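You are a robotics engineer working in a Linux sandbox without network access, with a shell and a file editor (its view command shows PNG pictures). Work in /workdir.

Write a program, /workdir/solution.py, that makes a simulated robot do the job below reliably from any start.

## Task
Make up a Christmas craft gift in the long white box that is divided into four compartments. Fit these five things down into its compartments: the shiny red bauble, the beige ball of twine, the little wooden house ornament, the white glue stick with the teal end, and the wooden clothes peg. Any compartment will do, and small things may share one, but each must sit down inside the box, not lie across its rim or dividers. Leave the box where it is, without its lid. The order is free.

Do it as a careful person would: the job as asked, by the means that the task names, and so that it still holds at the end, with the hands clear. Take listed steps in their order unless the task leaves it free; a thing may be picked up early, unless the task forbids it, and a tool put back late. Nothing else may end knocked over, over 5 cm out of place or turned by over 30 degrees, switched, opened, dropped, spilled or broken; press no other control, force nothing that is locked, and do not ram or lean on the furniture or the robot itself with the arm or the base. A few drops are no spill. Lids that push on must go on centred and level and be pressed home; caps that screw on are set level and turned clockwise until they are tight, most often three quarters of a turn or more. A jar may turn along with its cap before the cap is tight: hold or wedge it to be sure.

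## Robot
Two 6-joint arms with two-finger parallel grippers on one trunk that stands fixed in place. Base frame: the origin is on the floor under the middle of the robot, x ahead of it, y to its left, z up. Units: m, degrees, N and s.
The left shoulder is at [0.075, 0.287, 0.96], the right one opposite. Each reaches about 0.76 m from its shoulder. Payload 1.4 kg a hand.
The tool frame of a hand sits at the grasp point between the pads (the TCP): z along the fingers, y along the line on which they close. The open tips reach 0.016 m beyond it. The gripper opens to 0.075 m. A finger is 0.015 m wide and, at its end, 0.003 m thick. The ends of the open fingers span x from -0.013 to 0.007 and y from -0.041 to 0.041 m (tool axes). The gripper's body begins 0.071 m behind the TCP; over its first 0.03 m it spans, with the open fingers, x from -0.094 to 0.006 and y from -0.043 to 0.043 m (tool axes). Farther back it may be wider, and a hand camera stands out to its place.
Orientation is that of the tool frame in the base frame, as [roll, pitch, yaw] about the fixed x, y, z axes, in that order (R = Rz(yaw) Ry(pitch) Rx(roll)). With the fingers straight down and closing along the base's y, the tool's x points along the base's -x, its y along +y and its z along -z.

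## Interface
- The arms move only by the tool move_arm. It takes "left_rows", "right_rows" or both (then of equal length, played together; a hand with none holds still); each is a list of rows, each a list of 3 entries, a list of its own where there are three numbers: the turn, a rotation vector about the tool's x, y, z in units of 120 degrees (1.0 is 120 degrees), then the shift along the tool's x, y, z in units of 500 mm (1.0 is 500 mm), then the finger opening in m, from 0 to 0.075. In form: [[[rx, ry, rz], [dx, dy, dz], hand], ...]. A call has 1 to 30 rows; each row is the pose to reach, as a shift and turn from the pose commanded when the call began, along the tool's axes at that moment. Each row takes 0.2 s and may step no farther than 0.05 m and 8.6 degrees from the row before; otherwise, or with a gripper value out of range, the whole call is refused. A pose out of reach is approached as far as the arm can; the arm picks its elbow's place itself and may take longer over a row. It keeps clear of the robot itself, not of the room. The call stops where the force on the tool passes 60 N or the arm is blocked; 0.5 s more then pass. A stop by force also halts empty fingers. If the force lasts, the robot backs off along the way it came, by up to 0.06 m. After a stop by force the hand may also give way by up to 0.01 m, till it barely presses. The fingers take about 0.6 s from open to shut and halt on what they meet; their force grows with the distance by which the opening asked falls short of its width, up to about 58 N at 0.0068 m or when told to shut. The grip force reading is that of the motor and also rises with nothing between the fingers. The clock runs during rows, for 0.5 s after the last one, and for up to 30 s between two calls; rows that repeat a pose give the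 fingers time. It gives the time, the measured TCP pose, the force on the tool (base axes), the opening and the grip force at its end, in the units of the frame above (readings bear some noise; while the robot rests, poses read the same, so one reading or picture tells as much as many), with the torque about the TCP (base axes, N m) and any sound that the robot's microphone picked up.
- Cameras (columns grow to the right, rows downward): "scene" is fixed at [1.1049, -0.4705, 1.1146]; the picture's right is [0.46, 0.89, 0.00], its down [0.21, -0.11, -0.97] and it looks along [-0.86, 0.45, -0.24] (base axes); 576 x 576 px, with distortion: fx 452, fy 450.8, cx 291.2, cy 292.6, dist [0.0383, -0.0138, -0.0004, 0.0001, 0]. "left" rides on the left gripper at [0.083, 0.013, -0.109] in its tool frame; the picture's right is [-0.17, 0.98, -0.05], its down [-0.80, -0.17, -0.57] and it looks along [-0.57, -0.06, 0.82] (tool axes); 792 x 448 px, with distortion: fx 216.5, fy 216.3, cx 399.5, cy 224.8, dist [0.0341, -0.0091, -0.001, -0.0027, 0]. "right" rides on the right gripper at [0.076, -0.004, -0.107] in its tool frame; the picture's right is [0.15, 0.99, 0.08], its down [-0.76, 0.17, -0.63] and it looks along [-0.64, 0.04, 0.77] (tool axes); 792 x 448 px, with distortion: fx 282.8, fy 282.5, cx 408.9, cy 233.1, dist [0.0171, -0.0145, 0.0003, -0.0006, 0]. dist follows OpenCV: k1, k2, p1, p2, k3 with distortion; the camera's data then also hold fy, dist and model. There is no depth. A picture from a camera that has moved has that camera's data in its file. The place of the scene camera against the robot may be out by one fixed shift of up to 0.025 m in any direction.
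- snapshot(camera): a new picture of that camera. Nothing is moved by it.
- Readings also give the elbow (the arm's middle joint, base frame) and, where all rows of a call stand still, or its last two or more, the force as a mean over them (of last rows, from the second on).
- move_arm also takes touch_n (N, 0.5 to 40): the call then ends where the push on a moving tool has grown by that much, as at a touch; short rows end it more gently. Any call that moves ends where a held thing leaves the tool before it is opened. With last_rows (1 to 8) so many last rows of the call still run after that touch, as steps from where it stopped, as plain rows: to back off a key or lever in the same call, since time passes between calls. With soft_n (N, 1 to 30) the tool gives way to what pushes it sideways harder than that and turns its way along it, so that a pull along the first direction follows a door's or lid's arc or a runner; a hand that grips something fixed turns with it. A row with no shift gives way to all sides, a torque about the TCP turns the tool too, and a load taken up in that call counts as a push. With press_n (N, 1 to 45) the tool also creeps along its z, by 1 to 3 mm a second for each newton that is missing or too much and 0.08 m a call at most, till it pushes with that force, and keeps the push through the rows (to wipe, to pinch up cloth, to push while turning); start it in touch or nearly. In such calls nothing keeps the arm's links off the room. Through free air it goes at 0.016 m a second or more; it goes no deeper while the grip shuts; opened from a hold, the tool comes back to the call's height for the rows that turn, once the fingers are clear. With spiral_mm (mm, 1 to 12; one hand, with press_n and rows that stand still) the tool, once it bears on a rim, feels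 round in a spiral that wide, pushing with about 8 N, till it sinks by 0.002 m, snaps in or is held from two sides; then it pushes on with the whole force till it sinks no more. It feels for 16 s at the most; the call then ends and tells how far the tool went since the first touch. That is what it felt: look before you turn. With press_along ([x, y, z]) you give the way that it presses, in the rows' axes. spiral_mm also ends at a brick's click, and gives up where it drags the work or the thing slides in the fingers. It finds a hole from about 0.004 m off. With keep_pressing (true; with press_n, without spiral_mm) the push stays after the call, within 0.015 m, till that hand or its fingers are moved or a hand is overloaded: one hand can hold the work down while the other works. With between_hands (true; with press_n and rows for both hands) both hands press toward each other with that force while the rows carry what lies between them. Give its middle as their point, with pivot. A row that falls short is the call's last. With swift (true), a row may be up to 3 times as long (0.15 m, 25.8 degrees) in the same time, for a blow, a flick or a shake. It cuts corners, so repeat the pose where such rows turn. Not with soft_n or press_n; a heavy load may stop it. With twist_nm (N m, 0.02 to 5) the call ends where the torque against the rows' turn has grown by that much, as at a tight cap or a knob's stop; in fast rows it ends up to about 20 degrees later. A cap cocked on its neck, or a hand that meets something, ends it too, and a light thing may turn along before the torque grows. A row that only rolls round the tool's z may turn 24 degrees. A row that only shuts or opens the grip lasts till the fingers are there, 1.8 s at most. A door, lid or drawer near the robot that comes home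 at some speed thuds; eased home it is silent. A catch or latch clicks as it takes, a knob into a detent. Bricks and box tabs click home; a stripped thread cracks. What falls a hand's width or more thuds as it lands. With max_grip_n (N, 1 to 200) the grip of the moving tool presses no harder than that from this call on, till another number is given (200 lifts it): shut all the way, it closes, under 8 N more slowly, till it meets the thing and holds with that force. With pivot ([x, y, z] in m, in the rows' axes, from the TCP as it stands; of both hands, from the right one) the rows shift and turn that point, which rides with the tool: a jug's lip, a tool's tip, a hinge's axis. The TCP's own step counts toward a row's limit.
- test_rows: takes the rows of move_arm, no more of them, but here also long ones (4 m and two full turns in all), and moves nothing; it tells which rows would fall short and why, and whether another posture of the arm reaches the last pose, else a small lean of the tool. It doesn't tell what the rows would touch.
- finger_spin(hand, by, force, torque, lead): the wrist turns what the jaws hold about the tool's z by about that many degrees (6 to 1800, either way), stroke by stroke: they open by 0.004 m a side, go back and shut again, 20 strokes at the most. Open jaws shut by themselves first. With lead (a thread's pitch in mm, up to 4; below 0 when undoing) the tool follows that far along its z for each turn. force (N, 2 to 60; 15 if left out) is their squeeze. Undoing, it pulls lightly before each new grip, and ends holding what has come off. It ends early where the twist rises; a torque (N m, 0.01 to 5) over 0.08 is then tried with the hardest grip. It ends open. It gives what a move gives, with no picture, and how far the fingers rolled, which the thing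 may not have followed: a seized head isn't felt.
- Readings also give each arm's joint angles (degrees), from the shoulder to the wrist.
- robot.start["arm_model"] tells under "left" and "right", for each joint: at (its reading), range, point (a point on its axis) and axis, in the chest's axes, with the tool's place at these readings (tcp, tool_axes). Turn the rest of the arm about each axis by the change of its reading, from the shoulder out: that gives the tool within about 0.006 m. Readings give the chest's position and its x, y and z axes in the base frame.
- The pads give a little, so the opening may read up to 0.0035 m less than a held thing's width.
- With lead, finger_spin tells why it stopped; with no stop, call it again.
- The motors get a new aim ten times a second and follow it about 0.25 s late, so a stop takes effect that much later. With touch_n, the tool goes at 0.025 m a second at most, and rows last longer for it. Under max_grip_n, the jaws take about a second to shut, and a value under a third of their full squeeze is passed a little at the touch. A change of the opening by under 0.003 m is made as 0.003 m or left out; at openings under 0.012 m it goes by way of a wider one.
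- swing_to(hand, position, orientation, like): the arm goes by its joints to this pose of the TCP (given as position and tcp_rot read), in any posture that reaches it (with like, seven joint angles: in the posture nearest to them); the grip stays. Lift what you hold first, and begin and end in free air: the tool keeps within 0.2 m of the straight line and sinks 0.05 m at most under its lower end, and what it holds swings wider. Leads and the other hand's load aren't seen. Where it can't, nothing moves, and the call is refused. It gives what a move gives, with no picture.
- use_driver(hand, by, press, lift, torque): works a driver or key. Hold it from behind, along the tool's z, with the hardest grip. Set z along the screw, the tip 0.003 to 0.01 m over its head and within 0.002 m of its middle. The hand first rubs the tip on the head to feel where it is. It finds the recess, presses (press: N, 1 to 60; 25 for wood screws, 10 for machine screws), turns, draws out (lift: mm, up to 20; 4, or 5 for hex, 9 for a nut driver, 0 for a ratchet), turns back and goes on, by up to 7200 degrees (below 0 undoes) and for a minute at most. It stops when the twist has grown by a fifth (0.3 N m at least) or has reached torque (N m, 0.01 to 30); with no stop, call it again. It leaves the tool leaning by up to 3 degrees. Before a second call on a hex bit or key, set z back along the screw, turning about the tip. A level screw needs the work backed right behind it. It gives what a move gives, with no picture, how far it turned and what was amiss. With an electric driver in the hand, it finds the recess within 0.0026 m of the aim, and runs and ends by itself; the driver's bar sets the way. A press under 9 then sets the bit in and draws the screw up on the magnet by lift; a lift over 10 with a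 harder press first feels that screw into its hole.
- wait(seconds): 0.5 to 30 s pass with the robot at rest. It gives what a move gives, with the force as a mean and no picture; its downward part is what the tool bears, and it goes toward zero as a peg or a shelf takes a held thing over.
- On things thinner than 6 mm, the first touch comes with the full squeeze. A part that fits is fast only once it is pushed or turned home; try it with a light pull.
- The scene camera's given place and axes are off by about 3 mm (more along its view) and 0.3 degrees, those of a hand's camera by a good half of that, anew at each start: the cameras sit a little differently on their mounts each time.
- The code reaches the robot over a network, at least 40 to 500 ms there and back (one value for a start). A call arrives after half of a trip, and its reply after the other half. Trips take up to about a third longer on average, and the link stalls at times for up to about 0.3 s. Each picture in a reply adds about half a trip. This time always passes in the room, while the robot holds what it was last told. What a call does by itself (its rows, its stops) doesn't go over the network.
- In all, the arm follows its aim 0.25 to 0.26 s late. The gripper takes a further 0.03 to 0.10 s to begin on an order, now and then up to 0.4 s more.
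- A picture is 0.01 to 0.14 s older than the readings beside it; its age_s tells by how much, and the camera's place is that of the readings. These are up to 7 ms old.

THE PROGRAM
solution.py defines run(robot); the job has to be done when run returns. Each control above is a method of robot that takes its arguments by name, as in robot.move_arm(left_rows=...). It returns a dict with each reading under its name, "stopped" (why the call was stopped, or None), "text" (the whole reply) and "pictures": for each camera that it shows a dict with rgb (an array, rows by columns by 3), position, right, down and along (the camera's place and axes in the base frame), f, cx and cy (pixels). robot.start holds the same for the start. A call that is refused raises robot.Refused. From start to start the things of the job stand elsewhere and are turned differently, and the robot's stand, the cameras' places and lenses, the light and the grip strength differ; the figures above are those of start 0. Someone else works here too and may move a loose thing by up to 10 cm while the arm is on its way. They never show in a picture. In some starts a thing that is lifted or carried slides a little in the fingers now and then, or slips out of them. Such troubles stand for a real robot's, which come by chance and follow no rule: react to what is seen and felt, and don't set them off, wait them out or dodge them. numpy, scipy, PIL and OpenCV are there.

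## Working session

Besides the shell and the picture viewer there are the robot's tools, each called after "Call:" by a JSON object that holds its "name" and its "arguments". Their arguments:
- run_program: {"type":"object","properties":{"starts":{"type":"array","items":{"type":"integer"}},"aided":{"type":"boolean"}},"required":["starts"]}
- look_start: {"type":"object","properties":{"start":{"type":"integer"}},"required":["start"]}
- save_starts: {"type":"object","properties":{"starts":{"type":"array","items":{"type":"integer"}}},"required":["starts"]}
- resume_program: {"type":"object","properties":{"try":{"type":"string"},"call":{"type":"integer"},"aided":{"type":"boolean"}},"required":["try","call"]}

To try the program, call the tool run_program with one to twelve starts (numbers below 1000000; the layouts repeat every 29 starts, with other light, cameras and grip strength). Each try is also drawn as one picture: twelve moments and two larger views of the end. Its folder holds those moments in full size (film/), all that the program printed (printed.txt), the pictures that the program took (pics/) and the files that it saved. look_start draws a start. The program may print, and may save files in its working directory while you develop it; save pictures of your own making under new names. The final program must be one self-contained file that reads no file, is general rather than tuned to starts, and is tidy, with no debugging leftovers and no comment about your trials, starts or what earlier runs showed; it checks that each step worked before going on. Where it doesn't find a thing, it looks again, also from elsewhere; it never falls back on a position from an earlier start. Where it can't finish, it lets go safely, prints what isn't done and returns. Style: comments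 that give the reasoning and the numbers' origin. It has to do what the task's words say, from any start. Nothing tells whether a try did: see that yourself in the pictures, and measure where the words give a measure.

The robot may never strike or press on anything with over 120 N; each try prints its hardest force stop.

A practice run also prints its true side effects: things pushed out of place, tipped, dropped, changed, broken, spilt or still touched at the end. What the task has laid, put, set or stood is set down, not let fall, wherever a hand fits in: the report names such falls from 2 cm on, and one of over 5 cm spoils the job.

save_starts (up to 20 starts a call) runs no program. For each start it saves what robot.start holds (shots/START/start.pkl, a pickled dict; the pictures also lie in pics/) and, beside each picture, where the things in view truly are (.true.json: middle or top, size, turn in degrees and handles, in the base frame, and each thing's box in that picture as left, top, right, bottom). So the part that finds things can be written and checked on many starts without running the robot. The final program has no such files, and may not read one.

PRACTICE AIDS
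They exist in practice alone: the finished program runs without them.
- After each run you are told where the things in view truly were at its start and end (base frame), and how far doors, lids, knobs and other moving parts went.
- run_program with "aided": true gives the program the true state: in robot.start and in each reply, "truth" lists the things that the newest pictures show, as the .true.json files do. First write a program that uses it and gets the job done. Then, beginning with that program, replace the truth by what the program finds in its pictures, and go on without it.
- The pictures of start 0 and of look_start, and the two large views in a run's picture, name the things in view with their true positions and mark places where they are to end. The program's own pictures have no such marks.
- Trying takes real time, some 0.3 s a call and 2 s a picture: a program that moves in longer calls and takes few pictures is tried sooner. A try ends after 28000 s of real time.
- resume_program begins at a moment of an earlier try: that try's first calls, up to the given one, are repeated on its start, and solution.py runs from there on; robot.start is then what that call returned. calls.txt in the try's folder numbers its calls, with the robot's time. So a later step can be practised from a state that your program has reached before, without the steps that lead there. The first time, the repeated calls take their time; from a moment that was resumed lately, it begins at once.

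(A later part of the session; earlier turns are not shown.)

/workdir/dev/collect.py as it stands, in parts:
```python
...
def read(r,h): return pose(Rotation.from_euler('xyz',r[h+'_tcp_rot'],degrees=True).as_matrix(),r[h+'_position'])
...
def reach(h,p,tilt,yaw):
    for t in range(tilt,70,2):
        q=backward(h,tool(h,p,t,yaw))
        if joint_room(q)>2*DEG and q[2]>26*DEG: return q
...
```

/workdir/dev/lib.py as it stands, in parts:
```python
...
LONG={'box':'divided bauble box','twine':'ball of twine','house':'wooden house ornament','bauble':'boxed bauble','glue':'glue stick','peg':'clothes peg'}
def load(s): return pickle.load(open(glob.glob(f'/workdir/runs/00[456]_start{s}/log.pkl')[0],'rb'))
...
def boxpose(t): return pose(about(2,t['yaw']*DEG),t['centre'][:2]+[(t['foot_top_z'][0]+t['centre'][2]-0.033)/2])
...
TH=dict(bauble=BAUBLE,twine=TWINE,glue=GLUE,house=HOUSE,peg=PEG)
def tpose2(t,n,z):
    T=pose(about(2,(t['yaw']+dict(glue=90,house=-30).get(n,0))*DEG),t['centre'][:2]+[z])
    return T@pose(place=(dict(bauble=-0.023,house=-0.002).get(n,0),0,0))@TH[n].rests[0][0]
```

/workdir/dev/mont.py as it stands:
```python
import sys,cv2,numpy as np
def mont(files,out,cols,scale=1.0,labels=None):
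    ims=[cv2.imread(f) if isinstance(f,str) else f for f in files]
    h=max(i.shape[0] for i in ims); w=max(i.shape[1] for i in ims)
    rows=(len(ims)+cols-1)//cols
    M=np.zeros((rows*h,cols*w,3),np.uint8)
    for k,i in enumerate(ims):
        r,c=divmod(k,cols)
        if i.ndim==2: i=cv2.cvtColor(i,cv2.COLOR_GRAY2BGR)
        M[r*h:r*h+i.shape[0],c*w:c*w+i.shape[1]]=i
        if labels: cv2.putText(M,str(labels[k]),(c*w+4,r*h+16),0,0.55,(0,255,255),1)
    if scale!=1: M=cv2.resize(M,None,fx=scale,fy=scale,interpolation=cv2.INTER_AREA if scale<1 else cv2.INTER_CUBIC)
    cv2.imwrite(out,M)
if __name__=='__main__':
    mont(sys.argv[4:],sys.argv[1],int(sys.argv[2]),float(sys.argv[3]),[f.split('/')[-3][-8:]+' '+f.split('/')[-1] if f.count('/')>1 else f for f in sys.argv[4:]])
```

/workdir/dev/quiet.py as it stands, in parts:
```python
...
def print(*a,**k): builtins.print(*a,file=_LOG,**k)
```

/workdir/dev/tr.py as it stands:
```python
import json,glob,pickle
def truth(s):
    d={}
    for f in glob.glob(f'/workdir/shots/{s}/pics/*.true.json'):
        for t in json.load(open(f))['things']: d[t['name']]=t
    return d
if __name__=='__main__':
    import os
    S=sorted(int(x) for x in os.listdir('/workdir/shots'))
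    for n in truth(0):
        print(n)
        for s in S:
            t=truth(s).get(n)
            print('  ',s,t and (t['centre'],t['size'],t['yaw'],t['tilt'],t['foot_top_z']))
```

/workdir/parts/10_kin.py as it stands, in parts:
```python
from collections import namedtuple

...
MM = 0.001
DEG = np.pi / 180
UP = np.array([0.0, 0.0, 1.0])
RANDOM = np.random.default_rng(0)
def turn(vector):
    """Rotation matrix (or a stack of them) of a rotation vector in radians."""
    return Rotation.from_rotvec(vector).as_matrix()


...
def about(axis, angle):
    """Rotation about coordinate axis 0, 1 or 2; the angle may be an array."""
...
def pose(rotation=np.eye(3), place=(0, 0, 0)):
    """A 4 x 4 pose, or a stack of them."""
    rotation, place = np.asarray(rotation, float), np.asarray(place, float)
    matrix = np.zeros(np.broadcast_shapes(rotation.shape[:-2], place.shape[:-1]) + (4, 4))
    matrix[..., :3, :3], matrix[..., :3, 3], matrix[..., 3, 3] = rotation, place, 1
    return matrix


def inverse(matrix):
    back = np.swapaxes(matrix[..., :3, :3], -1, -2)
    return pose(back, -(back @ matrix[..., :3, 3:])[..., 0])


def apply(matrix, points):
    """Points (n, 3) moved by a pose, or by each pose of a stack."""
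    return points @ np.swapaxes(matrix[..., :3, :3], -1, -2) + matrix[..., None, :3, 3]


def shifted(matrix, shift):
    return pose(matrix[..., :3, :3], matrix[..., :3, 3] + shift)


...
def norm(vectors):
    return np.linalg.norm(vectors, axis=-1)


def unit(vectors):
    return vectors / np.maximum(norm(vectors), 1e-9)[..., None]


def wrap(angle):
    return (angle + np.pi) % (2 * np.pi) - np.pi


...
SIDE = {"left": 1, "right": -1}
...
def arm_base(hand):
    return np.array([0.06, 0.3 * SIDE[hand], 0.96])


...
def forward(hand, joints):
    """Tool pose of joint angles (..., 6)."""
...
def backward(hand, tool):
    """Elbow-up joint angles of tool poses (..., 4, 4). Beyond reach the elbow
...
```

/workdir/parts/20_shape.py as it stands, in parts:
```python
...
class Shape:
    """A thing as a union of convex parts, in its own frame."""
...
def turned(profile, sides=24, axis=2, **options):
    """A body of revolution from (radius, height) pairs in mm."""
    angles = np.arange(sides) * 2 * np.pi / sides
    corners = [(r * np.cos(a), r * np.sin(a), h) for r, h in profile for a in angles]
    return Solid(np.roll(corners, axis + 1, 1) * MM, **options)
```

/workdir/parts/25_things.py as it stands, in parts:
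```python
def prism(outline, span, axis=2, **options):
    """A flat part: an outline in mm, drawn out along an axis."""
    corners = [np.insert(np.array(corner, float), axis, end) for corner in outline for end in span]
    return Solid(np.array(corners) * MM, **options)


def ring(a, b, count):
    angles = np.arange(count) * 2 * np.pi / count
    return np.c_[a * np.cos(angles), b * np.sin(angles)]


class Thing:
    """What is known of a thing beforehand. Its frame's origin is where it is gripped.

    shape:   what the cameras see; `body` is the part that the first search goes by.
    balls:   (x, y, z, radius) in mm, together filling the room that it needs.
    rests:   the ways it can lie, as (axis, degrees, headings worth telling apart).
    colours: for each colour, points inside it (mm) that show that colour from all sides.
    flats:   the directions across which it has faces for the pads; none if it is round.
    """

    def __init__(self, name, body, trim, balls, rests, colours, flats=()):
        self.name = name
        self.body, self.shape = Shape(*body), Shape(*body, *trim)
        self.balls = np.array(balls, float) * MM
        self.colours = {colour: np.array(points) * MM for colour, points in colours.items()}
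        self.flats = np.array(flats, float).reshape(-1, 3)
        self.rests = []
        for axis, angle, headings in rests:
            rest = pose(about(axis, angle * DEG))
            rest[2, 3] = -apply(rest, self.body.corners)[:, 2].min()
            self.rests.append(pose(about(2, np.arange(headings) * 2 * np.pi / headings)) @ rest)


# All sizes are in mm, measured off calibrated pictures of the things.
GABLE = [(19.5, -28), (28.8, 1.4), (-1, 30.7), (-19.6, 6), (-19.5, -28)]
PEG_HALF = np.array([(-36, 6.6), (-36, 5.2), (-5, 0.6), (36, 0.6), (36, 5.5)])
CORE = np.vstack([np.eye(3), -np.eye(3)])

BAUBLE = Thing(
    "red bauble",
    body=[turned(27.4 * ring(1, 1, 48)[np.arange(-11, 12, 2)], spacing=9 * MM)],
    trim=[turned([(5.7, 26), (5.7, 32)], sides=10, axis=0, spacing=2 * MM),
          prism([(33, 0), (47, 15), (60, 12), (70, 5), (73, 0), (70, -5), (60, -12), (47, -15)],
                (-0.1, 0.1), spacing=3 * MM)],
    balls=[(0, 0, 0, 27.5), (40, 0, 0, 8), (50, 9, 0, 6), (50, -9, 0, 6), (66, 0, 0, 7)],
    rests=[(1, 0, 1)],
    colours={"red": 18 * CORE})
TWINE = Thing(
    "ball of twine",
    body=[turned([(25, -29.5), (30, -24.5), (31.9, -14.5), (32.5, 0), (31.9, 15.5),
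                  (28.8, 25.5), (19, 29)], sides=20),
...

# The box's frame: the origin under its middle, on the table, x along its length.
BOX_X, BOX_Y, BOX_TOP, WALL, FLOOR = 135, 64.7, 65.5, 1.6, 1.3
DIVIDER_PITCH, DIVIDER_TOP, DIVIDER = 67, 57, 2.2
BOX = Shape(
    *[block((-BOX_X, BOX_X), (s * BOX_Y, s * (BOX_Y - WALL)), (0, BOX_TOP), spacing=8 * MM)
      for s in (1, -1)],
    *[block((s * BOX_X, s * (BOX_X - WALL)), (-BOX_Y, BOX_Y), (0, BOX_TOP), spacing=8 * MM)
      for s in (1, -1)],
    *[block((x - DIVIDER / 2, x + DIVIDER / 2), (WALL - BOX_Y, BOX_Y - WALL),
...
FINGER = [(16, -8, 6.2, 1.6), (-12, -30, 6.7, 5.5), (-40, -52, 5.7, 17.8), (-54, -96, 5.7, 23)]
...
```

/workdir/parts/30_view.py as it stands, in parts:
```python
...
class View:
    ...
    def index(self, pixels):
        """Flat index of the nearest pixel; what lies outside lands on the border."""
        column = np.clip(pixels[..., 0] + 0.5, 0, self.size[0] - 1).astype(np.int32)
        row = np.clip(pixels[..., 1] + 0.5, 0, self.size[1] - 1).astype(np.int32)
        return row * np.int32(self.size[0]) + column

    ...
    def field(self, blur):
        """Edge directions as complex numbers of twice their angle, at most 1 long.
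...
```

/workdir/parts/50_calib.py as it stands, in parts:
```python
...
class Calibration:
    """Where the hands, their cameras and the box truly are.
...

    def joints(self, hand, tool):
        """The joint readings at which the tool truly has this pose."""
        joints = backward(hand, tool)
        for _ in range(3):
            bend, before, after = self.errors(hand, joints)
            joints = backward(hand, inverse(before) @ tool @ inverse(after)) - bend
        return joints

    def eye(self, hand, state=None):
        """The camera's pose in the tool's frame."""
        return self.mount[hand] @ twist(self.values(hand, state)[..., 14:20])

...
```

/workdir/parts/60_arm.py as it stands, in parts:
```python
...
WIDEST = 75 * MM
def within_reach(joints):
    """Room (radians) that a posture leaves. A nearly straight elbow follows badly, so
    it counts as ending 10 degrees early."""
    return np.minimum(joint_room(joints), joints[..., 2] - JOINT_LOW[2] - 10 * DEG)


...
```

View /workdir/dev/m1.png

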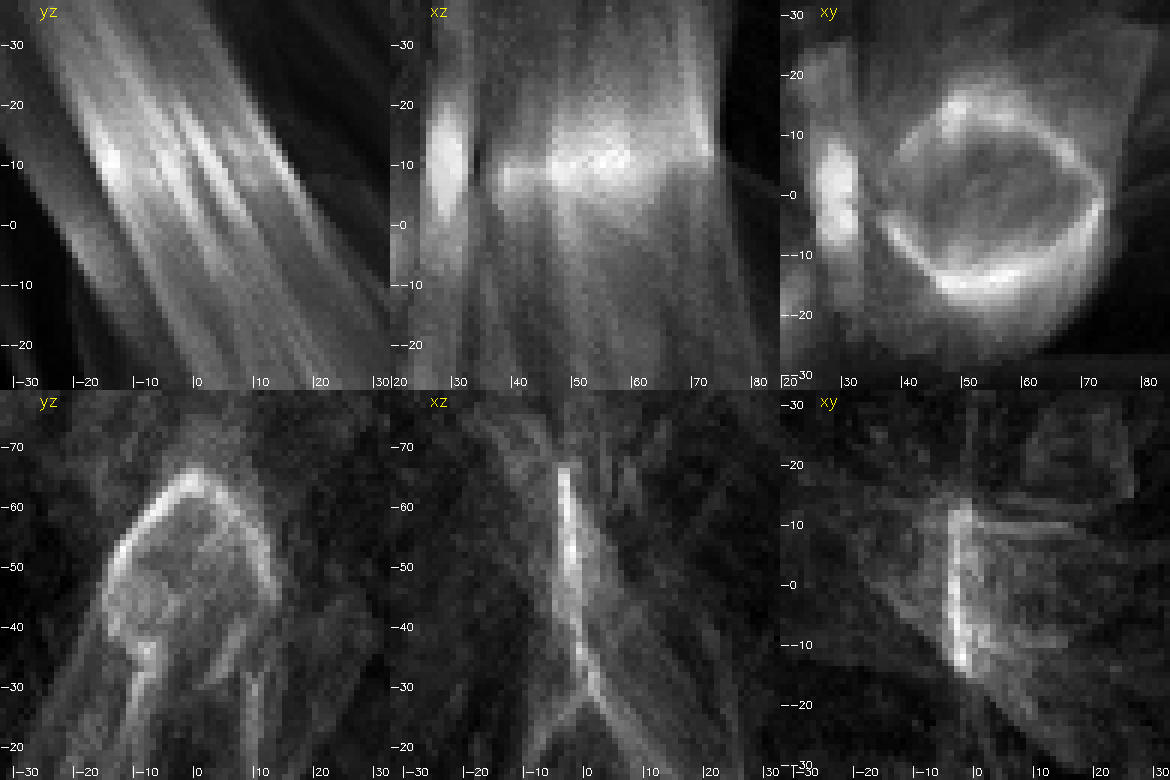

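```bash
cd /workdir && python - <<'E'
p='parts/25_things.py';s=open(p).read()
a=s.index('class Thing:');b=s.index("# The box's frame")
s=s[:a]+'''class Thing:
    """What is known of a thing beforehand (mm, degrees). It is gripped at its frame's origin.

    body, trim: convex parts; the body is gripped and searched for, the trim sticks out of it.
    bulk, loop: balls (x, y, z, radius) that fill the room which body and trim need.
    rests:      the ways it can lie, as (axis, angle, headings worth telling apart).
    colours:    for each colour, points that show it.
    outline:    the score that its outline gets in a good picture.
    flats:      the directions across which the pads can hold it; none if any will do.
    bite:       how far the fingertips should reach past its origin, at the least.
    slide:      how far along its x the grip may be.
    sway:       by how much it may be turned about its x, y and z when it is set down.
    """

    def __init__(self, name, body, bulk, rests, colours, outline, sway,
                 trim=(), loop=(), flats=(), bite=8, slide=0):
        self.name, self.outline = name, outline
        self.body, self.shape = Shape(*body), Shape(*body, *trim)
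        self.trim = Shape(*trim) if trim else None
        self.loop = np.reshape(loop, (-1, 4)) * MM
        self.balls = np.vstack([np.array(bulk) * MM, self.loop])
        self.colours = {colour: np.array(points) * MM for colour, points in colours.items()}
        self.flats = np.reshape([flats, np.negative(flats)], (-1, 3))
        self.bite, self.slide, self.sway = bite * MM, slide * MM, np.array(sway) * DEG
        self.rests = []
        for axis, angle, headings in rests:
            rest = pose(about(axis, angle * DEG))
            rest[2, 3] = -apply(rest, self.body.corners)[:, 2].min()
            self.rests.append(pose(about(2, np.arange(headings) * 2 * np.pi / headings)) @ rest)


# All sizes were measured off calibrated pictures of the things.
GABLE = np.array([(19.5, -28), (28.8, 1.4), (-1, 30.7), (-19.6, 6), (-19.5, -28)])
HOUSE_LOOP = np.array([(0, 30), (9, 37), (13.5, 44), (12, 52), (7, 60), (0, 65)])
BAUBLE_LOOP = np.array([(34, 0), (40, 8), (47, 14.5), (57, 13.5), (66, 8), (74, 0)])
PEG_HALF = np.array([(-36, 6.6), (-36, 5.2), (-5, 0.6), (36, 0.6), (36, 5.5)])
CORE = np.vstack([np.eye(3), -np.eye(3)])

BAUBLE = Thing(
    "red bauble",
    body=[turned(27.4 * ring(1, 1, 48)[np.arange(-11, 12, 2)], spacing=9 * MM)],
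    trim=[turned([(5.7, 26), (5.7, 32)], sides=10, axis=0, spacing=2 * MM),
          prism([*BAUBLE_LOOP, *BAUBLE_LOOP * (1, -1)], (-0.1, 0.1), spacing=3 * MM)],
    bulk=[(0, 0, 0, 27.5)],
    loop=[(28, 0, 0, 6.5)] + [(x, s * y, 0, 1.5) for x, y in BAUBLE_LOOP[1:] for s in (1, -1)],
    rests=[(1, 0, 1)], colours={"red": 18 * CORE}, outline=0.45, sway=(70, 45, 45))
TWINE = Thing(
    "ball of twine",
    body=[turned([(25, -29.5), (30, -24.5), (31.9, -14.5), (32.5, 0), (31.9, 15.5),
                  (28.8, 25.5), (19, 29)], sides=20),
          turned([(5.8, 29.3), (5.8, 29.4)], sides=12)],
    # Taken 4 mm slimmer all round: it only just fits, and its round foot guides it in.
    bulk=[(x, y, z, 15) for x, y in ring(12, 12, 8) for z in (-14.5, 14.5)],
    rests=[(1, 0, 1), (1, 90, 24)], colours={"wound": 18 * CORE}, outline=0.42,
    sway=(15, 15, 15), flats=[(x, y, 0) for x, y in ring(1, 1, 120)[:60]])
HOUSE = Thing(
    "wooden house",
    body=[prism(GABLE, (-11.5, 11.5), axis=1, creases=True),
          prism(ring(6, 9.5, 12) + (0.3, -13), (-12.2, -12), axis=1)],
    trim=[prism([*HOUSE_LOOP, *HOUSE_LOOP * (-1, 1)], (-2.1, -1.9), axis=0, spacing=3 * MM)],
    bulk=([(x, y, z, 5) for x, z in 0.87 * GABLE for y in (-7, 7)]
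          + [(x, 0, z, 12) for x, z in ((-8, -16), (9, -16), (-8, 3), (15, 0), (0, 14))]),
    loop=[(-2, s * y, z, 1.5) for y, z in HOUSE_LOOP[1:] for s in (1, -1)],
    rests=[(0, 0, 36), (0, 90, 36), (0, -90, 36), (1, -90, 36), (1, 72.5, 36)],
    colours={"wood": CORE * (12, 5, 8) + (2, 0, 7)}, outline=0.36,
    sway=(8, 10, 8), flats=[(0, 1, 0), (1, 0, 0)], slide=10)
GLUE = Thing(
    "glue stick",
    body=[turned([(12.4, -47.5), (12.4, 47.5)], sides=16, axis=0)],
    bulk=[(x, 0, 0, 12.5) for x in np.linspace(-38, 38, 7)],
    rests=[(1, 0, 60)],
    colours={"teal": [(x, 0, 0) for x in (22, 28, 34, 40)],
             "white": [(x, 0, 0) for x in (-20, -14, -8, -2)]}, outline=0.45,
    sway=(60, 20, 20), flats=[(0, y, z) for y, z in ring(1, 1, 120)[:60]], slide=15)
PEG = Thing(
    "clothes peg",
    body=[prism(PEG_HALF * (1, side), (-4, 4)) for side in (1, -1)],
    bulk=[(x, 0, 1, 6) for x in np.linspace(-33, 33, 9)],
    rests=[(0, 0, 72), (0, 90, 36)],
    colours={"wood": [(x, y, 2) for x in (-12, 20, 28) for y in (-3.5, 3.5)],
             "spring": [(-2, 0, 4)], "slit": [(x, 0, 4) for x in (-20, -14, 10, 12)]},
    outline=0.18, sway=(45, 25, 25), flats=[(0, 1, 0), (0, 0, 1)], bite=2, slide=12)
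THINGS = PEG, GLUE, BAUBLE, TWINE, HOUSE  # the lowest first: they are least in the fingers' way

'''+s[b:]
open(p,'w').write(s)
E
cat > parts/70_plan.py <<'E'


# ------------------------------------------------------------------ planning
# The fingers flare to 10 cm, the compartments are 6.5 cm wide and the far ones lie at
# the end of the arms' reach. So grip and resting place are chosen together, by a random
# search for the least risk. Room is reckoned with balls, as rows of (x, y, z, radius).

PICK_PLAY, RELEASE_PLAY = 20 * MM, 7 * MM  # opening beyond a thing's width


def gripper_balls():
    """The shut gripper's balls, and by how much of the gap each moves along y."""
    rows = []
    levels, *sizes = np.array(FINGER[::-1]).T
    for z in np.linspace(15, -54, 12):
        back, front, thick = (np.interp(z, levels, size) for size in sizes)
        spots = [(back, 1), (front, 1)] + [(x, thick) for x in np.linspace(back, front, 4)]
        rows += [(x, side * y, z, 1, side / 2) for x, y in spots for side in (1, -1)]
    rows += [(x, side * 12, -68, 16, side / 2) for x in (-82, -44, -6) for side in (1, -1)]
    rows += [(x, y, -86, 24, 0) for x in (-76, -12) for y in (-25, 25)]  # the body
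    rows += [(-44, 0, z, 42, 0) for z in (-115, -145, -175)]  # motor and wrist
    rows += [(90, 0, -124, 22, 0), (50, 0, -124, 15, 0), (20, 0, -120, 15, 0)]  # the camera
    rows = np.array(rows, np.float32)
    return rows[:, :4] * MM, rows[:, 4:] * np.float32([0, 1, 0, 0])


GRIPPER, GRIPPER_PARTING = gripper_balls()


def balls_at(where, balls):
    balls = np.float32(np.broadcast_to(balls, where.shape[:-2] + balls.shape[-2:]))
    return np.concatenate([apply(np.float32(where), balls[..., :3]), balls[..., 3:]], -1)


def gripper_at(tool, gap):
    gap = np.float32(np.minimum(gap, WIDEST))
    return balls_at(tool, GRIPPER + gap[..., None, None] * GRIPPER_PARTING)


def past_corner(a, b):
    """Signed distance from the quarter plane in which a and b are both negative."""
    return np.where(np.minimum(a, b) > 0, np.sqrt(a * a + b * b), np.maximum(a, b))


def slot_sides(slot):
    """Where compartment 0 to 3 begins and ends along the box."""
    low = np.where(slot > 0, (slot - 2) * DIVIDER_PITCH + DIVIDER / 2, WALL - BOX_X)
    high = np.where(slot < 3, (slot - 1) * DIVIDER_PITCH - DIVIDER / 2, BOX_X - WALL)
    return np.float32(low * MM), np.float32(high * MM)


def slot_at(place):
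    return np.clip(np.floor(place[..., 0] / (DIVIDER_PITCH * MM)) + 2, 0, 3)


def box_room(balls, slot):
    """Clearance of balls (box frame) that come down beside the box or into a compartment."""
    x, y, z, radius = np.moveaxis(balls, -1, 0)
    low, high = slot_sides(np.asarray(slot)[..., None])
    z = z - 2 * MM  # a finger's edge dips between two of its balls
    over_rim = z - BOX_TOP * MM
    beside = past_corner(abs(x) - BOX_X * MM, abs(y) - BOX_Y * MM)
    within = np.minimum(past_corner(-beside - WALL * MM, over_rim),
                        past_corner(np.minimum(x - low, high - x), z - DIVIDER_TOP * MM))
    return (np.maximum(within, past_corner(beside, over_rim)) - radius).min(-1)


def ball_room(coming, lying):
    """Clearance of balls (..., n, 4) that come from above to balls (m, 4) that lie there."""
    room = np.full(coming.shape[:-1], np.float32(0.1))
    if len(lying):
        outside = np.maximum((lying[:, :3] - lying[:, 3:]).min(0) - UP - coming[..., :3],
                             coming[..., :3] - (lying[:, :3] + lying[:, 3:]).max(0))
        near = outside.max(-1) < coming[..., 3] + 15 * MM
        x, y, z, radius = coming[near].T.copy()
        room[near] = np.min([np.sqrt((x - a) ** 2 + (y - b) ** 2 + np.maximum(z - c, 0) ** 2) - r
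                             for a, b, c, r in np.float32(lying)], 0) - radius
    return room.min(-1)


def risk(room):
    """1 at a touch, falling off with 2.5 mm, which is about how exactly the hand moves."""
    depth = -np.float64(room) / (2.5 * MM)
    return np.where(depth < 0, np.exp(np.minimum(depth, 0)), (1 + depth) ** 2)


def reach_risk(calibration, hand, tool):
    """Risk of a tool pose, and of the last 3 cm down to it; a degree counts as 1 mm."""
    room = np.minimum(*[within_reach(calibration.joints(hand, shifted(tool, rise * UP), 1))
                        for rise in (0, 0.03)])
    joints = backward(hand, tool)
    too_far = norm((forward(hand, joints) - tool)[..., :3, 3])
    return risk(room / DEG * MM - too_far)


Way = namedtuple("Way", "risk side slot genes width pick place lying coming")


def among(ways, index):
    return Way(*[field[index] for field in ways])


class Planner:
    """The ways to take one thing from where it lies and set it into the box.

    A way has the tool's pose at the pick, the tool's pose in the box's frame at the
    release, and the balls of the thing (`lying`) and of thing and gripper (`coming`)
    there. It is made from 13 genes between -1 and 1.
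    """

    def __init__(self, calibration, thing, where, around, packed):
        self.calibration, self.thing, self.where = calibration, thing, where
        self.around = around  # the balls of each other thing
        self.packed = packed  # those of each thing in the box, in the box's frame
        self.reserved = []  # those of things and grippers that are still to come
        self.held = None  # once gripped: its pose in the tool's frame, and the gap

    def grips(self, hand, genes):
        """Tool poses at the pick, the thing's widths between the pads, and the risks."""
        thing, (heading, cant, lean, slide, bite) = self.thing, genes.T
        rotation = self.where[:3, :3]
        across = (about(2, np.pi * heading) @ about(0, 45 * DEG * cant))[:, :, 1] @ rotation
        if len(thing.flats):
            across = thing.flats[(across @ thing.flats.T).argmax(1)]
        spans = across @ thing.body.parts[0].corners.T
        width, middle = np.ptp(spans, axis=1), (spans.max(1) + spans.min(1)) / 2
        point = np.outer(slide * thing.slide, [1, 0, 0])
        point += across * (middle - (point * across).sum(1))[:, None]
        y = across @ rotation.T
        x = unit(np.cross(UP + 1e-6, y))
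        tool = pose(np.stack([x, y, np.cross(x, y)], -1) @ about(1, -(10 + 65 * lean) * DEG),
                    apply(self.where, point))
        bite = thing.bite + (3 + 7 * bite) * MM
        # The pad's middle line runs back from the tip by 0.3 mm for each mm up.
        tool = tool @ pose(place=np.c_[MM + 0.3 * bite, 0 * bite, bite - 16 * MM])

        box = self.calibration.box()
        gripper = gripper_at(tool, width + PICK_PLAY)
        on_box = balls_at(np.broadcast_to(inverse(box), tool.shape), gripper)
        risks = (reach_risk(self.calibration, hand, tool) + risk(bite - thing.bite + 5 * MM)
                 + risk(2 * (on_box[..., 2] - on_box[..., 3]).min(1) + 3 * MM)
                 + risk(box_room(on_box, slot_at((inverse(box) @ self.where)[:3, 3])) - MM)
                 + sum(risk(ball_room(gripper, balls) - 3 * MM) for balls in self.around)
                 + 0.05 * slide ** 2 + 0.3 * y[:, 2] ** 2)
        if len(thing.loop):
            x, y, z, radius = np.moveaxis(balls_at(inverse(tool) @ self.where, thing.loop), -1, 0)
            # Distance from a shut finger: from its tip, its front, its slanting back, its pad.
            off = np.max([z - 16 * MM, x - 7 * MM, 0.62 * z - 0.79 * x - 16.5 * MM,
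                          width[:, None] / 2 - abs(y)], 0)
            risks += risk((off - radius).min(1) + 2 * MM)
        return tool, width, risks

    def ways(self, hand, genes):
        thing, box = self.thing, self.calibration.box()
        if self.held:
            pick = np.broadcast_to(self.where @ inverse(self.held[0]), (len(genes), 4, 4))
            width, risks = np.full(len(genes), self.held[1]), 0
        else:
            pick, width, risks = self.grips(hand, genes[:, :5])
        sway, (heading, drop, slot, along, across) = genes[:, 5:8], genes[:, 8:].T
        slot = np.floor(1.999 * slot + 2)
        spot = pose(about(2, np.pi * heading) @ self.where[:3, :3] @ turn(sway * thing.sway))
        balls = balls_at(spot, thing.balls)
        least = (balls[..., :3] - balls[..., 3:]).min(1).T
        most = (balls[..., :3] + balls[..., 3:]).max(1).T
        inner = (BOX_Y - WALL) * MM
        for k, share, (low, high) in (0, along, slot_sides(slot)), (1, across, (-inner, inner)):
            spot[:, k, 3] = ((1 - share) * (low - least[k]) + (1 + share) * (high - most[k])) / 2
        spot[:, 2, 3] = FLOOR * MM - least[2] + (drop + 1) ** 2 * 9 * MM
        rest = FLOOR * MM - (thing.body.corners @ self.where[2, :3]).min()
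        fall = np.maximum(spot[:, 2, 3] - rest, 0)
        place = spot @ inverse(self.where) @ pick
        lying = balls_at(spot, thing.balls)
        coming = np.concatenate([lying, gripper_at(place, width + RELEASE_PLAY)], 1)
        risks = (risks + reach_risk(self.calibration, hand, box @ place)
                 + risk(box_room(lying, slot) + MM) + risk(box_room(coming[:, len(balls[0]):], slot))
                 + sum(risk(ball_room(coming, balls)) for balls in self.packed)
                 + sum(risk(ball_room(lying * [1, 1, -1, 1], balls * [1, 1, -1, 1]))
                       for balls in self.reserved)
                 + (fall / (16 * MM)) ** 2 + 0.05 * (sway ** 2).sum(1))
        if thing is BAUBLE:  # its loop has to end under the dividers' tops, too
            risks += risk(DIVIDER_TOP * MM + 5 * MM + fall - lying[:, 1:, 2].max(1))
        return Way(risks, np.full(len(genes), SIDE[hand]), slot, genes, width, pick, place,
                   lying, coming)

    def search(self, hand, seeds=np.zeros((0, 13)), slot=None, rounds=30):
        """The least risky way for each of 15 parts of each compartment (or of one), best
        first. Keeping them all lets things make room for each other."""
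        genes = np.vstack([seeds, RANDOM.uniform(-1, 1, (1500, 13))])
        kept, kept_risks = np.zeros((0, 13)), np.zeros(0)
        for scale in np.geomspace(0.4, 0.08, rounds):
            if slot is not None:
                genes[:, 10] = (slot - 1.5) / 2
            risks = np.r_[kept_risks, self.ways(hand, genes).risk]
            genes, risks = np.vstack([kept, genes])[risks.argsort()], np.sort(risks)
            parts = np.floor((0.9995 * genes[:, 10:] + 1) / 2 * [4, 3, 5]) @ [15, 5, 1]
            first = np.sort(np.unique(parts, return_index=True)[1])
            kept, kept_risks = genes[first], risks[first]
            odds = 1 / (kept_risks + 1)
            genes = kept[RANDOM.choice(len(kept), 500, p=odds / odds.sum())]
            genes += (RANDOM.normal(0, scale, genes.shape) * RANDOM.exponential(1, (500, 1))
                      * (RANDOM.random(genes.shape) < 0.4))
            genes[:, [0, 8]] = wrap(np.pi * genes[:, [0, 8]]) / np.pi
            genes = np.clip(genes, -1, 1)
        return self.ways(hand, kept)


def arrange(options):
    """One way for each thing, in their order, so that together they risk least."""
    beam = [(0.0, [])]
    for ways in options:
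        longer = []
        for total, chosen in beam:
            risks = total + ways.risk + sum(risk(ball_room(ways.coming, way.lying))
                                            + 0.1 * (ways.slot == way.slot) for way in chosen)
            longer += [(risks[k], chosen + [among(ways, k)]) for k in np.argsort(risks)[:25]]
        longer.sort(key=lambda entry: entry[0])
        # No more than four alike in their compartments, or these would crowd out the rest.
        beam, counts = [], Counter()
        for total, chosen in longer:
            slots = tuple(way.slot for way in chosen)
            counts[slots] += 1
            if counts[slots] <= (4 if len(chosen) > 1 else 15) and len(beam) < 120:
                beam.append((total, chosen))
    return beam[0]
E
python - <<'E'
p='/workdir/parts/50_calib.py';s=open(p).read()
s=s.replace("def joints(self, hand, tool):","def joints(self, hand, tool, rounds=3):").replace("""        for _ in range(3):
            bend, before""","""        for _ in range(rounds):
            bend, before""")
open(p,'w').write(s)
p='/workdir/parts/10_kin.py';s=open(p).read()
s=s.replace("import namedtuple","import Counter, namedtuple");open(p,'w').write(s)
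E
cat > dev/t_plan.py <<'E'
from lib import *
from tr import truth
def setup(s):
    t=truth(s);cal=Calibration(pickle.load(open(f'shots/{s}/start.pkl','rb')));B=boxpose(t[LONG['box']]);cal.state[-4:]=*B[:3,3],t[LONG['box']]['yaw']*DEG
    W={TH[n]:tpose2(t[LONG[n]],n,B[2,3]) for n in TH if LONG[n] in t};W[BAUBLE]=W[BAUBLE]@pose(about(1,-10*DEG));return cal,W
def work(s):
    cal,W=setup(s);t0=time.time();O=[];o='';T=[th for th in THINGS if th in W]
    for th in T:
        P=Planner(cal,th,W[th],[balls_at(W[x],x.balls) for x in W if x is not th],[])
        ws=[P.search(h) for h in SIDE if norm((W[th][:3,3]-arm_base(h))[:2])<.7]
        w=Way(*map(np.concatenate,zip(*ws)));O.append(w)
    t1=time.time();tot,ch=arrange(O)
    for th,w,c in zip(T,O,ch):
        o+=f' | {th.name.split()[-1][:3]} '+' '.join(f'{min(99,w.risk[w.slot==k].min()):4.1f}' for k in range(4))+f" {'LR'[int(c.side<0)]}{c.slot:.0f} {c.risk:4.1f}"
    print(f'{s:2d} {tot:5.1f}{o} {t1-t0:.0f}+{time.time()-t1:.0f}s',flush=True)
if __name__=='__main__':
    from multiprocessing import Pool
    Pool(2).map(work,[int(x) for x in sys.argv[1:]] or range(29),1)
E
python dev/t_plan.py
```

```text
 1   4.2 | peg  4.2  2.3  1.5  1.1 R3  1.1 | sti  7.3  1.9  1.3  1.0 R3  1.3 | bau  1.5  1.2  1.2  0.9 L2  1.2 | twi  0.2  0.2  0.2  0.2 L0  0.2 | hou  0.2  0.1  0.2  0.2 L1  0.1 7+0s
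 0   3.2 | peg  0.5  0.4  0.4  0.4 R2  0.4 | sti  2.6  1.3  1.0  1.0 R2  1.3 | bau  1.4  1.0  0.9  0.9 L3  0.9 | twi  0.3  0.2  0.2  0.2 L1  0.2 | hou  0.1  0.1  0.1  0.1 L0  0.1 8+1s
 2   4.8 | peg  2.0  0.7  0.4  0.5 R2  0.5 | sti  4.9  1.3  0.8  1.2 R2  0.8 | bau  3.2  1.5  1.1  1.0 R3  1.0 | twi  0.8  0.4  0.2  0.2 R0  0.8 | hou  2.0  1.0  0.9  1.0 L1  1.0 8+1s
 3   4.2 | peg  1.1  0.3  0.3  0.3 L2  0.4 | sti  9.8  4.1  1.7  1.6 R2  2.1 | bau  2.6  1.0  0.9  1.0 L1  1.0 | twi  0.3  0.2  0.2  0.2 L0  0.3 | hou  0.3  0.1  0.1  0.1 L3  0.1 7+1s
 4 166.7 | peg  0.5  0.4  0.5  0.8 R1  0.5 | sti  1.1  0.9  1.0  2.7 R2  1.0 | bau  0.9  1.0  1.1  1.2 R0  0.9 | twi  0.1  0.2  0.2  0.2 L3  0.2 | hou 99.0 99.0 99.0 99.0 L1 163.8 8+1s
 5   4.1 | peg  0.3  0.3  0.3  0.4 R1  0.3 | sti  1.1  1.0  0.9  1.6 R2  0.9 | bau  1.3  1.2  1.6  1.5 R0  1.3 | twi  0.1  0.2  0.2  0.1 R3  0.1 | hou  0.1  0.1  0.1  0.5 L1  0.7 8+1s
 7   9.0 | peg  8.8  2.4  0.9  0.5 L3  0.5 | sti 23.6  7.0  1.7  1.5 R3  2.3 | bau  8.4  2.8  1.2  1.2 R1  2.8 | twi 99.0  2.4  0.6  0.2 L2  0.6 | hou  5.3  3.6  1.3  0.9 L2  1.8 6+1s
 6   9.0 | peg  0.4  0.9  2.2  2.9 L0  1.2 | sti  1.4  2.9  6.6 48.9 R0  1.6 | bau  1.3  2.2  2.5  2.8 L3  2.8 | twi  0.4  0.4  2.7  3.2 R1  0.4 | hou  0.9  0.8  1.2  2.5 L2  1.2 8+1s
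 8   4.4 | peg  1.1  0.5  0.3  0.3 L3  0.4 | sti  4.7  1.5  1.1  1.2 R2  1.1 | bau  2.4  1.3  0.9  1.0 L3  1.8 | twi  0.6  0.2  0.2  0.2 L1  0.2 | hou  0.2  0.1  0.1  0.1 L0  0.2 7+0s
 9   4.8 | peg  0.4  0.4  0.5  0.6 R1  0.4 | sti  1.2  0.9  0.9  1.4 R2  0.9 | bau  1.3  1.4  1.4  1.7 R0  1.3 | twi  1.3  0.4  0.2  0.2 L3  0.2 | hou  1.3  0.2  0.1  0.1 L1  1.3 7+1s
10   3.2 | peg  0.4  0.3  0.4  0.5 R2  0.4 | sti  1.0  0.9  1.0  1.3 R1  0.9 | bau  1.0  1.1  1.8  1.5 R0  1.0 | twi  0.7  0.3  0.3  0.4 L3  0.4 | hou  0.6  0.1  0.1  0.1 L2  0.2 7+1s
11   5.2 | peg  0.9  0.7  0.7  0.7 R1  0.9 | sti  2.0  1.6  1.5  1.7 R1  1.6 | bau  2.1  2.5  2.0  1.1 R0  2.1 | twi  1.6  1.1  0.5  0.1 L3  0.1 | hou 99.0  2.9  0.2  0.1 L2  0.2 7+1s
12   5.3 | peg  0.4  0.4  0.4  2.1 R0  0.4 | sti  1.0  0.9  1.8  4.5 R0  1.1 | bau  1.3  1.7  1.7  2.6 R2  1.7 | twi  0.3  0.3  0.4  0.6 R3  0.6 | hou  1.0  0.9  1.7  3.3 L1  0.9 7+1s
13  10.4 | peg  8.1  2.6  0.5  0.4 R2  0.5 | sti 10.4  6.1  1.9  1.0 R3  1.0 | bau  7.1  3.1  1.6  1.3 R1  3.1 | twi  3.5  2.1  0.6  0.5 R0  3.5 | hou 55.6  6.2  0.4  0.2 L2  2.1 8+1s
14   6.7 | peg  1.5  0.4  0.4  0.4 R2  0.5 | sti  5.5  1.4  0.9  1.3 R2  1.2 | bau  5.2  2.7  2.5  0.9 R3  0.9 | twi  3.8  0.6  0.3  0.2 L1  0.6 | hou  3.1  0.7  0.1  0.1 L0  3.1 7+1s
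15   7.8 | peg  0.4  0.4  0.8  4.6 R0  0.4 | sti  1.2  1.1  4.0  6.7 R0  1.5 | bau  1.5  1.6  1.7  8.3 R2  1.7 | twi  0.4  0.5  1.3  3.4 L1  0.5 | hou  0.9  0.7  1.1  3.4 L3  3.4 7+0s
16   4.8 | peg  0.4  0.3  0.4  0.4 R2  0.4 | sti  1.2  0.9  1.3  1.7 R1  0.9 | bau  1.4  1.1  1.0  1.0 L3  1.0 | twi  0.2  0.2  0.2  0.2 L0  0.2 | hou  1.5  1.3  1.3  1.4 L2  2.0 8+1s
17   6.0 | peg  1.1  0.8  0.7  0.6 R3  0.7 | sti  2.3  1.9  1.5  1.9 R3  2.0 | bau  2.2  1.5  1.7  1.2 R1  1.5 | twi  1.4  0.9  0.4  0.2 R0  1.4 | hou 99.0  5.7  0.1  0.1 L2  0.1 8+1s
18   5.7 | peg  0.5  0.5  0.9  1.3 R0  0.6 | sti  1.3  1.1  3.6  5.5 R0  1.3 | bau  1.3  1.8  1.8  2.7 R2  1.8 | twi  0.7  0.6  0.7  2.2 R1  0.6 | hou  0.7  0.7  0.7  1.0 L3  1.0 8+1s
19   6.8 | peg  0.3  0.4  1.0  3.0 R1  0.4 | sti  1.0  0.8  2.0  8.1 R1  1.4 | bau  1.0  1.6  1.5  6.8 R0  1.0 | twi  0.2  0.2  0.3  2.7 R2  0.3 | hou  0.1  0.2  2.0  3.3 L3  3.3 8+1s
20   5.7 | peg  1.8  0.9  0.6  0.5 R2  0.6 | sti  2.7  1.7  1.4  1.6 R1  1.7 | bau  2.7  1.6  1.3  1.3 R3  1.3 | twi  1.4  0.4  0.2  0.2 R0  1.4 | hou  7.1  0.2  0.0  0.1 L2  0.2 8+1s
21   7.0 | peg  2.5  0.8  0.4  0.3 R2  0.4 | sti  9.3  4.4  2.3  1.7 R2  2.6 | bau  3.2  2.2  1.8  1.2 R3  1.2 | twi  2.4  0.6  0.3  0.2 L1  0.6 | hou  1.8  0.5  0.1  0.1 L0  1.8 8+1s
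22   4.1 | peg  0.3  0.3  0.3  1.3 R1  0.3 | sti  1.0  0.8  0.8  2.3 R2  0.8 | bau  1.7  1.9  2.1  2.4 R1  1.9 | twi  0.2  0.4  0.5  0.5 R3  0.5 | hou  0.1  0.2  0.4  1.6 L0  0.1 8+1s
23   6.1 | peg  0.3  0.4  1.0  2.3 R1  0.4 | sti  1.5  1.9  5.5 30.4 R1  2.0 | bau  1.3  1.3  2.6  2.0 L3  2.0 | twi  0.4  0.5  1.1  2.7 L0  0.4 | hou  0.7  0.5  0.7  1.8 L2  0.7 8+1s
24   6.2 | peg  0.4  0.5  0.8  2.6 L1  0.5 | sti  1.3  7.3 11.8 99.0 R0  1.3 | bau  1.1  2.0  2.6  2.9 L1  2.0 | twi  0.1  0.2  0.4  5.3 L2  0.4 | hou  0.1  0.1  0.2  1.7 L3  1.7 7+1s
25   5.0 | peg  2.9  2.2  0.5  0.4 L2  0.5 | sti  7.1  3.5  1.8  1.5 R3  1.5 | bau  1.9  1.6  1.9  1.1 R0  1.9 | twi 32.8  0.6  0.2  0.2 L1  0.6 | hou 51.8  0.4  0.0  0.1 L2  0.2 8+1s
26   4.6 | peg  0.5  0.5  0.6  1.8 R0  0.6 | sti  1.5  2.0  3.9  9.2 R0  1.9 | bau  0.9  1.1  1.6  2.3 R1  1.1 | twi  0.2  0.2  0.3  0.8 L2  0.3 | hou  0.1  0.1  0.1  0.4 L3  0.4 7+1s
27   6.3 | peg  0.6  0.5  0.6  0.7 R1  0.5 | sti  1.6  1.3  1.3  1.6 R3  1.6 | bau  1.1  1.2  1.3  1.3 L0  1.1 | twi  0.1  0.2  0.7  1.1 R1  2.6 | hou  0.1  0.1  0.3  2.6 L2  0.3 8+1s
28   5.1 | peg  0.8  0.8  0.5  0.5 R2  0.7 | sti  4.5  2.1  1.4  1.8 R2  1.8 | bau  1.7  2.1  2.1  1.3 R3  1.3 | twi  0.2  0.2  0.4  0.6 L0  0.2 | hou  0.8  0.8  0.8  1.0 L1  0.8 7+0s
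```

```bash
cd /workdir && cat > dev/t_plan2.py <<'E'
from t_plan import *
def desc(cal,th,W,c):
    h='left' if c.side>0 else 'right';G=inverse(c.pick)@W;sp=c.place@G;P=cal.box()@c.place
    a=lambda T:f'tilt{np.arccos(-T[2,2])/DEG:3.0f} cant{np.arcsin(T[2,1])/DEG:4.0f} lean{np.arctan2(-T[2,0],-T[2,2])/DEG:4.0f} room{within_reach(cal.joints(h,T))/DEG:3.0f}'
    n=len(th.balls)
    return f'{th.name[-6:]:6} {h[0]}{c.slot:.0f} r{c.risk:.1f} pick {a(c.pick)} bite{16-G[2,3]/MM:3.0f} w{c.width/MM:3.0f} | place {a(P)} z{(sp[2,3]-th.rests[0][0][2,3])/MM:3.0f} y{sp[1,3]/MM:4.0f} ax{sp[:3,0].round(1)} room {box_room(c.lying,c.slot)/MM:.0f} {box_room(c.coming[n:],c.slot)/MM:.0f}'
if __name__=='__main__':
  for s in map(int,sys.argv[1:]):
    cal,W=setup(s);O=[];print(s,cal.state[-4:],W[HOUSE][:3,3],W[HOUSE][:3,1])
    for th in THINGS:
        P=Planner(cal,th,W[th],[balls_at(W[x],x.balls) for x in W if x is not th],[])
        O.append(Way(*map(np.concatenate,zip(*[P.search(h) for h in SIDE if norm((W[th][:3,3]-arm_base(h))[:2])<.7]))))
    for th,c in zip(THINGS,arrange(O)[1]): print(desc(cal,th,W[th],c))
E
python dev/t_plan2.py 4 7 13 0
```

```text
4 [0.46 0.   0.76 0.7 ] [0.68 0.02 0.78] [-0.12  0.99  0.  ]
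es peg r2 r0.4 pick tilt 14 cant   0 lean  14 room 56 bite -0 w  6 | place tilt 13 cant   6 lean  12 room 21 z  4 y  -7 ax[0.1 1.  0. ] room 15 7
 stick r1 r1.0 pick tilt  6 cant   0 lean   6 room 17 bite  7 w 25 | place tilt  8 cant  -6 lean   5 room 26 z  9 y  -7 ax[-0.  1. -0.] room 6 3
bauble r0 r1.1 pick tilt 18 cant  10 lean -15 room 21 bite 10 w 54 | place tilt 22 cant -15 lean  16 room 67 z  7 y -12 ax[-0.8 -0.7 -0. ] room -0 6
 twine l3 r0.2 pick tilt 19 cant   0 lean  19 room 33 bite 16 w 65 | place tilt 20 cant  -3 lean  20 room 23 z  2 y  -2 ax[ 0.6 -0.8  0. ] room 5 7
 house l2 r164.0 pick tilt 44 cant   0 lean  44 room-10 bite -3 w 23 | place tilt 42 cant  -7 lean  42 room 64 z 12 y -13 ax[-0.1 -1.  -0. ] room 7 6
7 [ 0.62 -0.03  0.76  3.09] [0.63 0.23 0.79] [0.39 0.92 0.  ]
es peg r3 r0.5 pick tilt  1 cant   0 lean  -1 room 37 bite  2 w  6 | place tilt 11 cant -10 lean   3 room 16 z  5 y  16 ax[ 0.   1.  -0.1] room 8 5
 stick r3 r1.4 pick tilt 16 cant   0 lean  16 room 20 bite  9 w 25 | place tilt 16 cant  -0 lean  16 room 29 z  2 y  12 ax[-0. -1. -0.] room 0 2
bauble r1 r2.0 pick tilt 41 cant -10 lean -40 room 41 bite  7 w 54 | place tilt 51 cant  50 lean  -8 room 21 z  9 y  30 ax[ 0.4 -0.9  0.1] room 3 0
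 twine l2 r0.5 pick tilt 40 cant   0 lean  40 room 59 bite 10 w 65 | place tilt 34 cant  -2 lean  34 room 20 z  4 y -34 ax[ 0.3 -0.9  0. ] room 3 4
 house l2 r1.7 pick tilt 53 cant   0 lean  53 room 70 bite  2 w 23 | place tilt 45 cant   4 lean  44 room 14 z 16 y  25 ax[-0.3  0.9 -0.1] room 6 3
13 [ 0.63 -0.06  0.75 -3.11] [0.63 0.11 0.78] [-0.68  0.73  0.  ]
es peg r3 r0.5 pick tilt  4 cant   0 lean   4 room 38 bite  2 w  6 | place tilt 18 cant -13 lean  12 room 40 z  7 y -16 ax[-0.1  1.  -0.1] room 9 5
 stick r3 r1.8 pick tilt 15 cant   0 lean  15 room 31 bite 10 w 25 | place tilt 66 cant -58 lean  39 room 25 z 10 y   5 ax[ 0.  -1.   0.2] room 9 -0
bauble l1 r2.1 pick tilt 34 cant -27 lean -21 room  9 bite  8 w 55 | place tilt 66 cant -66 lean  -5 room 16 z  2 y -22 ax[0.4 0.9 0.3] room 1 -0
 twine r2 r0.8 pick tilt 50 cant   0 lean  50 room 11 bite 16 w 65 | place tilt 37 cant  -4 lean  36 room 32 z  6 y -35 ax[ 0.9 -0.4  0.2] room 1 4
 house l2 r2.2 pick tilt 34 cant   0 lean  34 room 25 bite  9 w 48 | place tilt 43 cant -10 lean  42 room 16 z 22 y  27 ax[-0.2 -1.  -0.2] room 8 3
0 [ 0.47  0.03  0.76 -2.9 ] [0.54 0.31 0.79] [-0.1  -0.99  0.  ]
es peg r1 r0.4 pick tilt  9 cant   0 lean   9 room 21 bite  0 w  6 | place tilt 15 cant  -9 lean  12 room 17 z  5 y  -6 ax[ 0.1 -1.   0. ] room 12 7
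 stick r2 r0.9 pick tilt  5 cant  -3 lean   4 room 16 bite  8 w 25 | place tilt 11 cant  -6 lean   9 room 39 z 11 y   2 ax[ 0.  -1.   0.1] room 11 3
bauble l3 r1.0 pick tilt 48 cant   3 lean  48 room 33 bite  9 w 54 | place tilt 12 cant  11 lean   4 room 27 z  5 y -19 ax[-0.4  0.8 -0.4] room 1 5
 twine l0 r0.2 pick tilt 18 cant   0 lean  18 room 46 bite 14 w 65 | place tilt 24 cant  -4 lean  24 room 25 z  4 y   6 ax[0.3 1.  0.1] room 4 7
 house l1 r0.4 pick tilt 18 cant   0 lean  18 room 31 bite 13 w 48 | place tilt 16 cant -10 lean  13 room 37 z  7 y  28 ax[-0.1 -1.  -0.2] room 9 6
```

```bash
cd /workdir && sed -i 's/thing.body.parts\[0\].corners.T/thing.body.corners.T/' parts/70_plan.py && cat >> dev/t_plan2.py <<'E'
    ims=[]
    for th,c in zip(THINGS,arrange(O)[1]):
      for a,b in((0,1),(0,2),(1,2)):
        im=np.full((300,520,3),255,np.uint8);f=lambda p:(int(260+p[a]*1300),int((150 if b==1 else 280)-p[b]*1300))
        for part in BOX.parts: cv2.rectangle(im,f(part.corners.min(0)),f(part.corners.max(0)),(0,0,0))
        for k,p in enumerate(c.coming): cv2.circle(im,f(p),int(p[3]*1300),(0,0,255) if k<len(th.balls) else (200,0,0))
        ims.append(im)
    mont(ims[3:],'dev/m1.png',3)
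E
python dev/t_plan2.py 13
```

```text
13 [ 0.63 -0.06  0.75 -3.11] [0.63 0.11 0.78] [-0.68  0.73  0.  ]
es peg r3 r0.7 pick tilt  6 cant   0 lean   6 room 38 bite  2 w 13 | place tilt 16 cant  -8 lean  13 room 31 z  8 y -15 ax[-0.1  1.  -0.1] room 10 4
 stick r3 r1.2 pick tilt 11 cant  -3 lean  11 room 33 bite  4 w 25 | place tilt  9 cant  -6 lean  -7 room 10 z 13 y   4 ax[ 0.   1.  -0.3] room 10 3
bauble l1 r2.6 pick tilt 55 cant -12 lean  54 room 41 bite  8 w 55 | place tilt 60 cant -32 lean  54 room 11 z 14 y -17 ax[-0.1  0.9  0.4] room 4 0
 twine r2 r0.8 pick tilt 55 cant   0 lean  55 room 18 bite  9 w 65 | place tilt 35 cant   3 lean  35 room 49 z  4 y  34 ax[ 0.4 -0.9  0.2] room 1 4
 house l2 r2.6 pick tilt 48 cant   0 lean  48 room 51 bite  5 w 48 | place tilt 41 cant  -9 lean  40 room 28 z 12 y -22 ax[-0.6 -0.8 -0.2] room 6 -0
```

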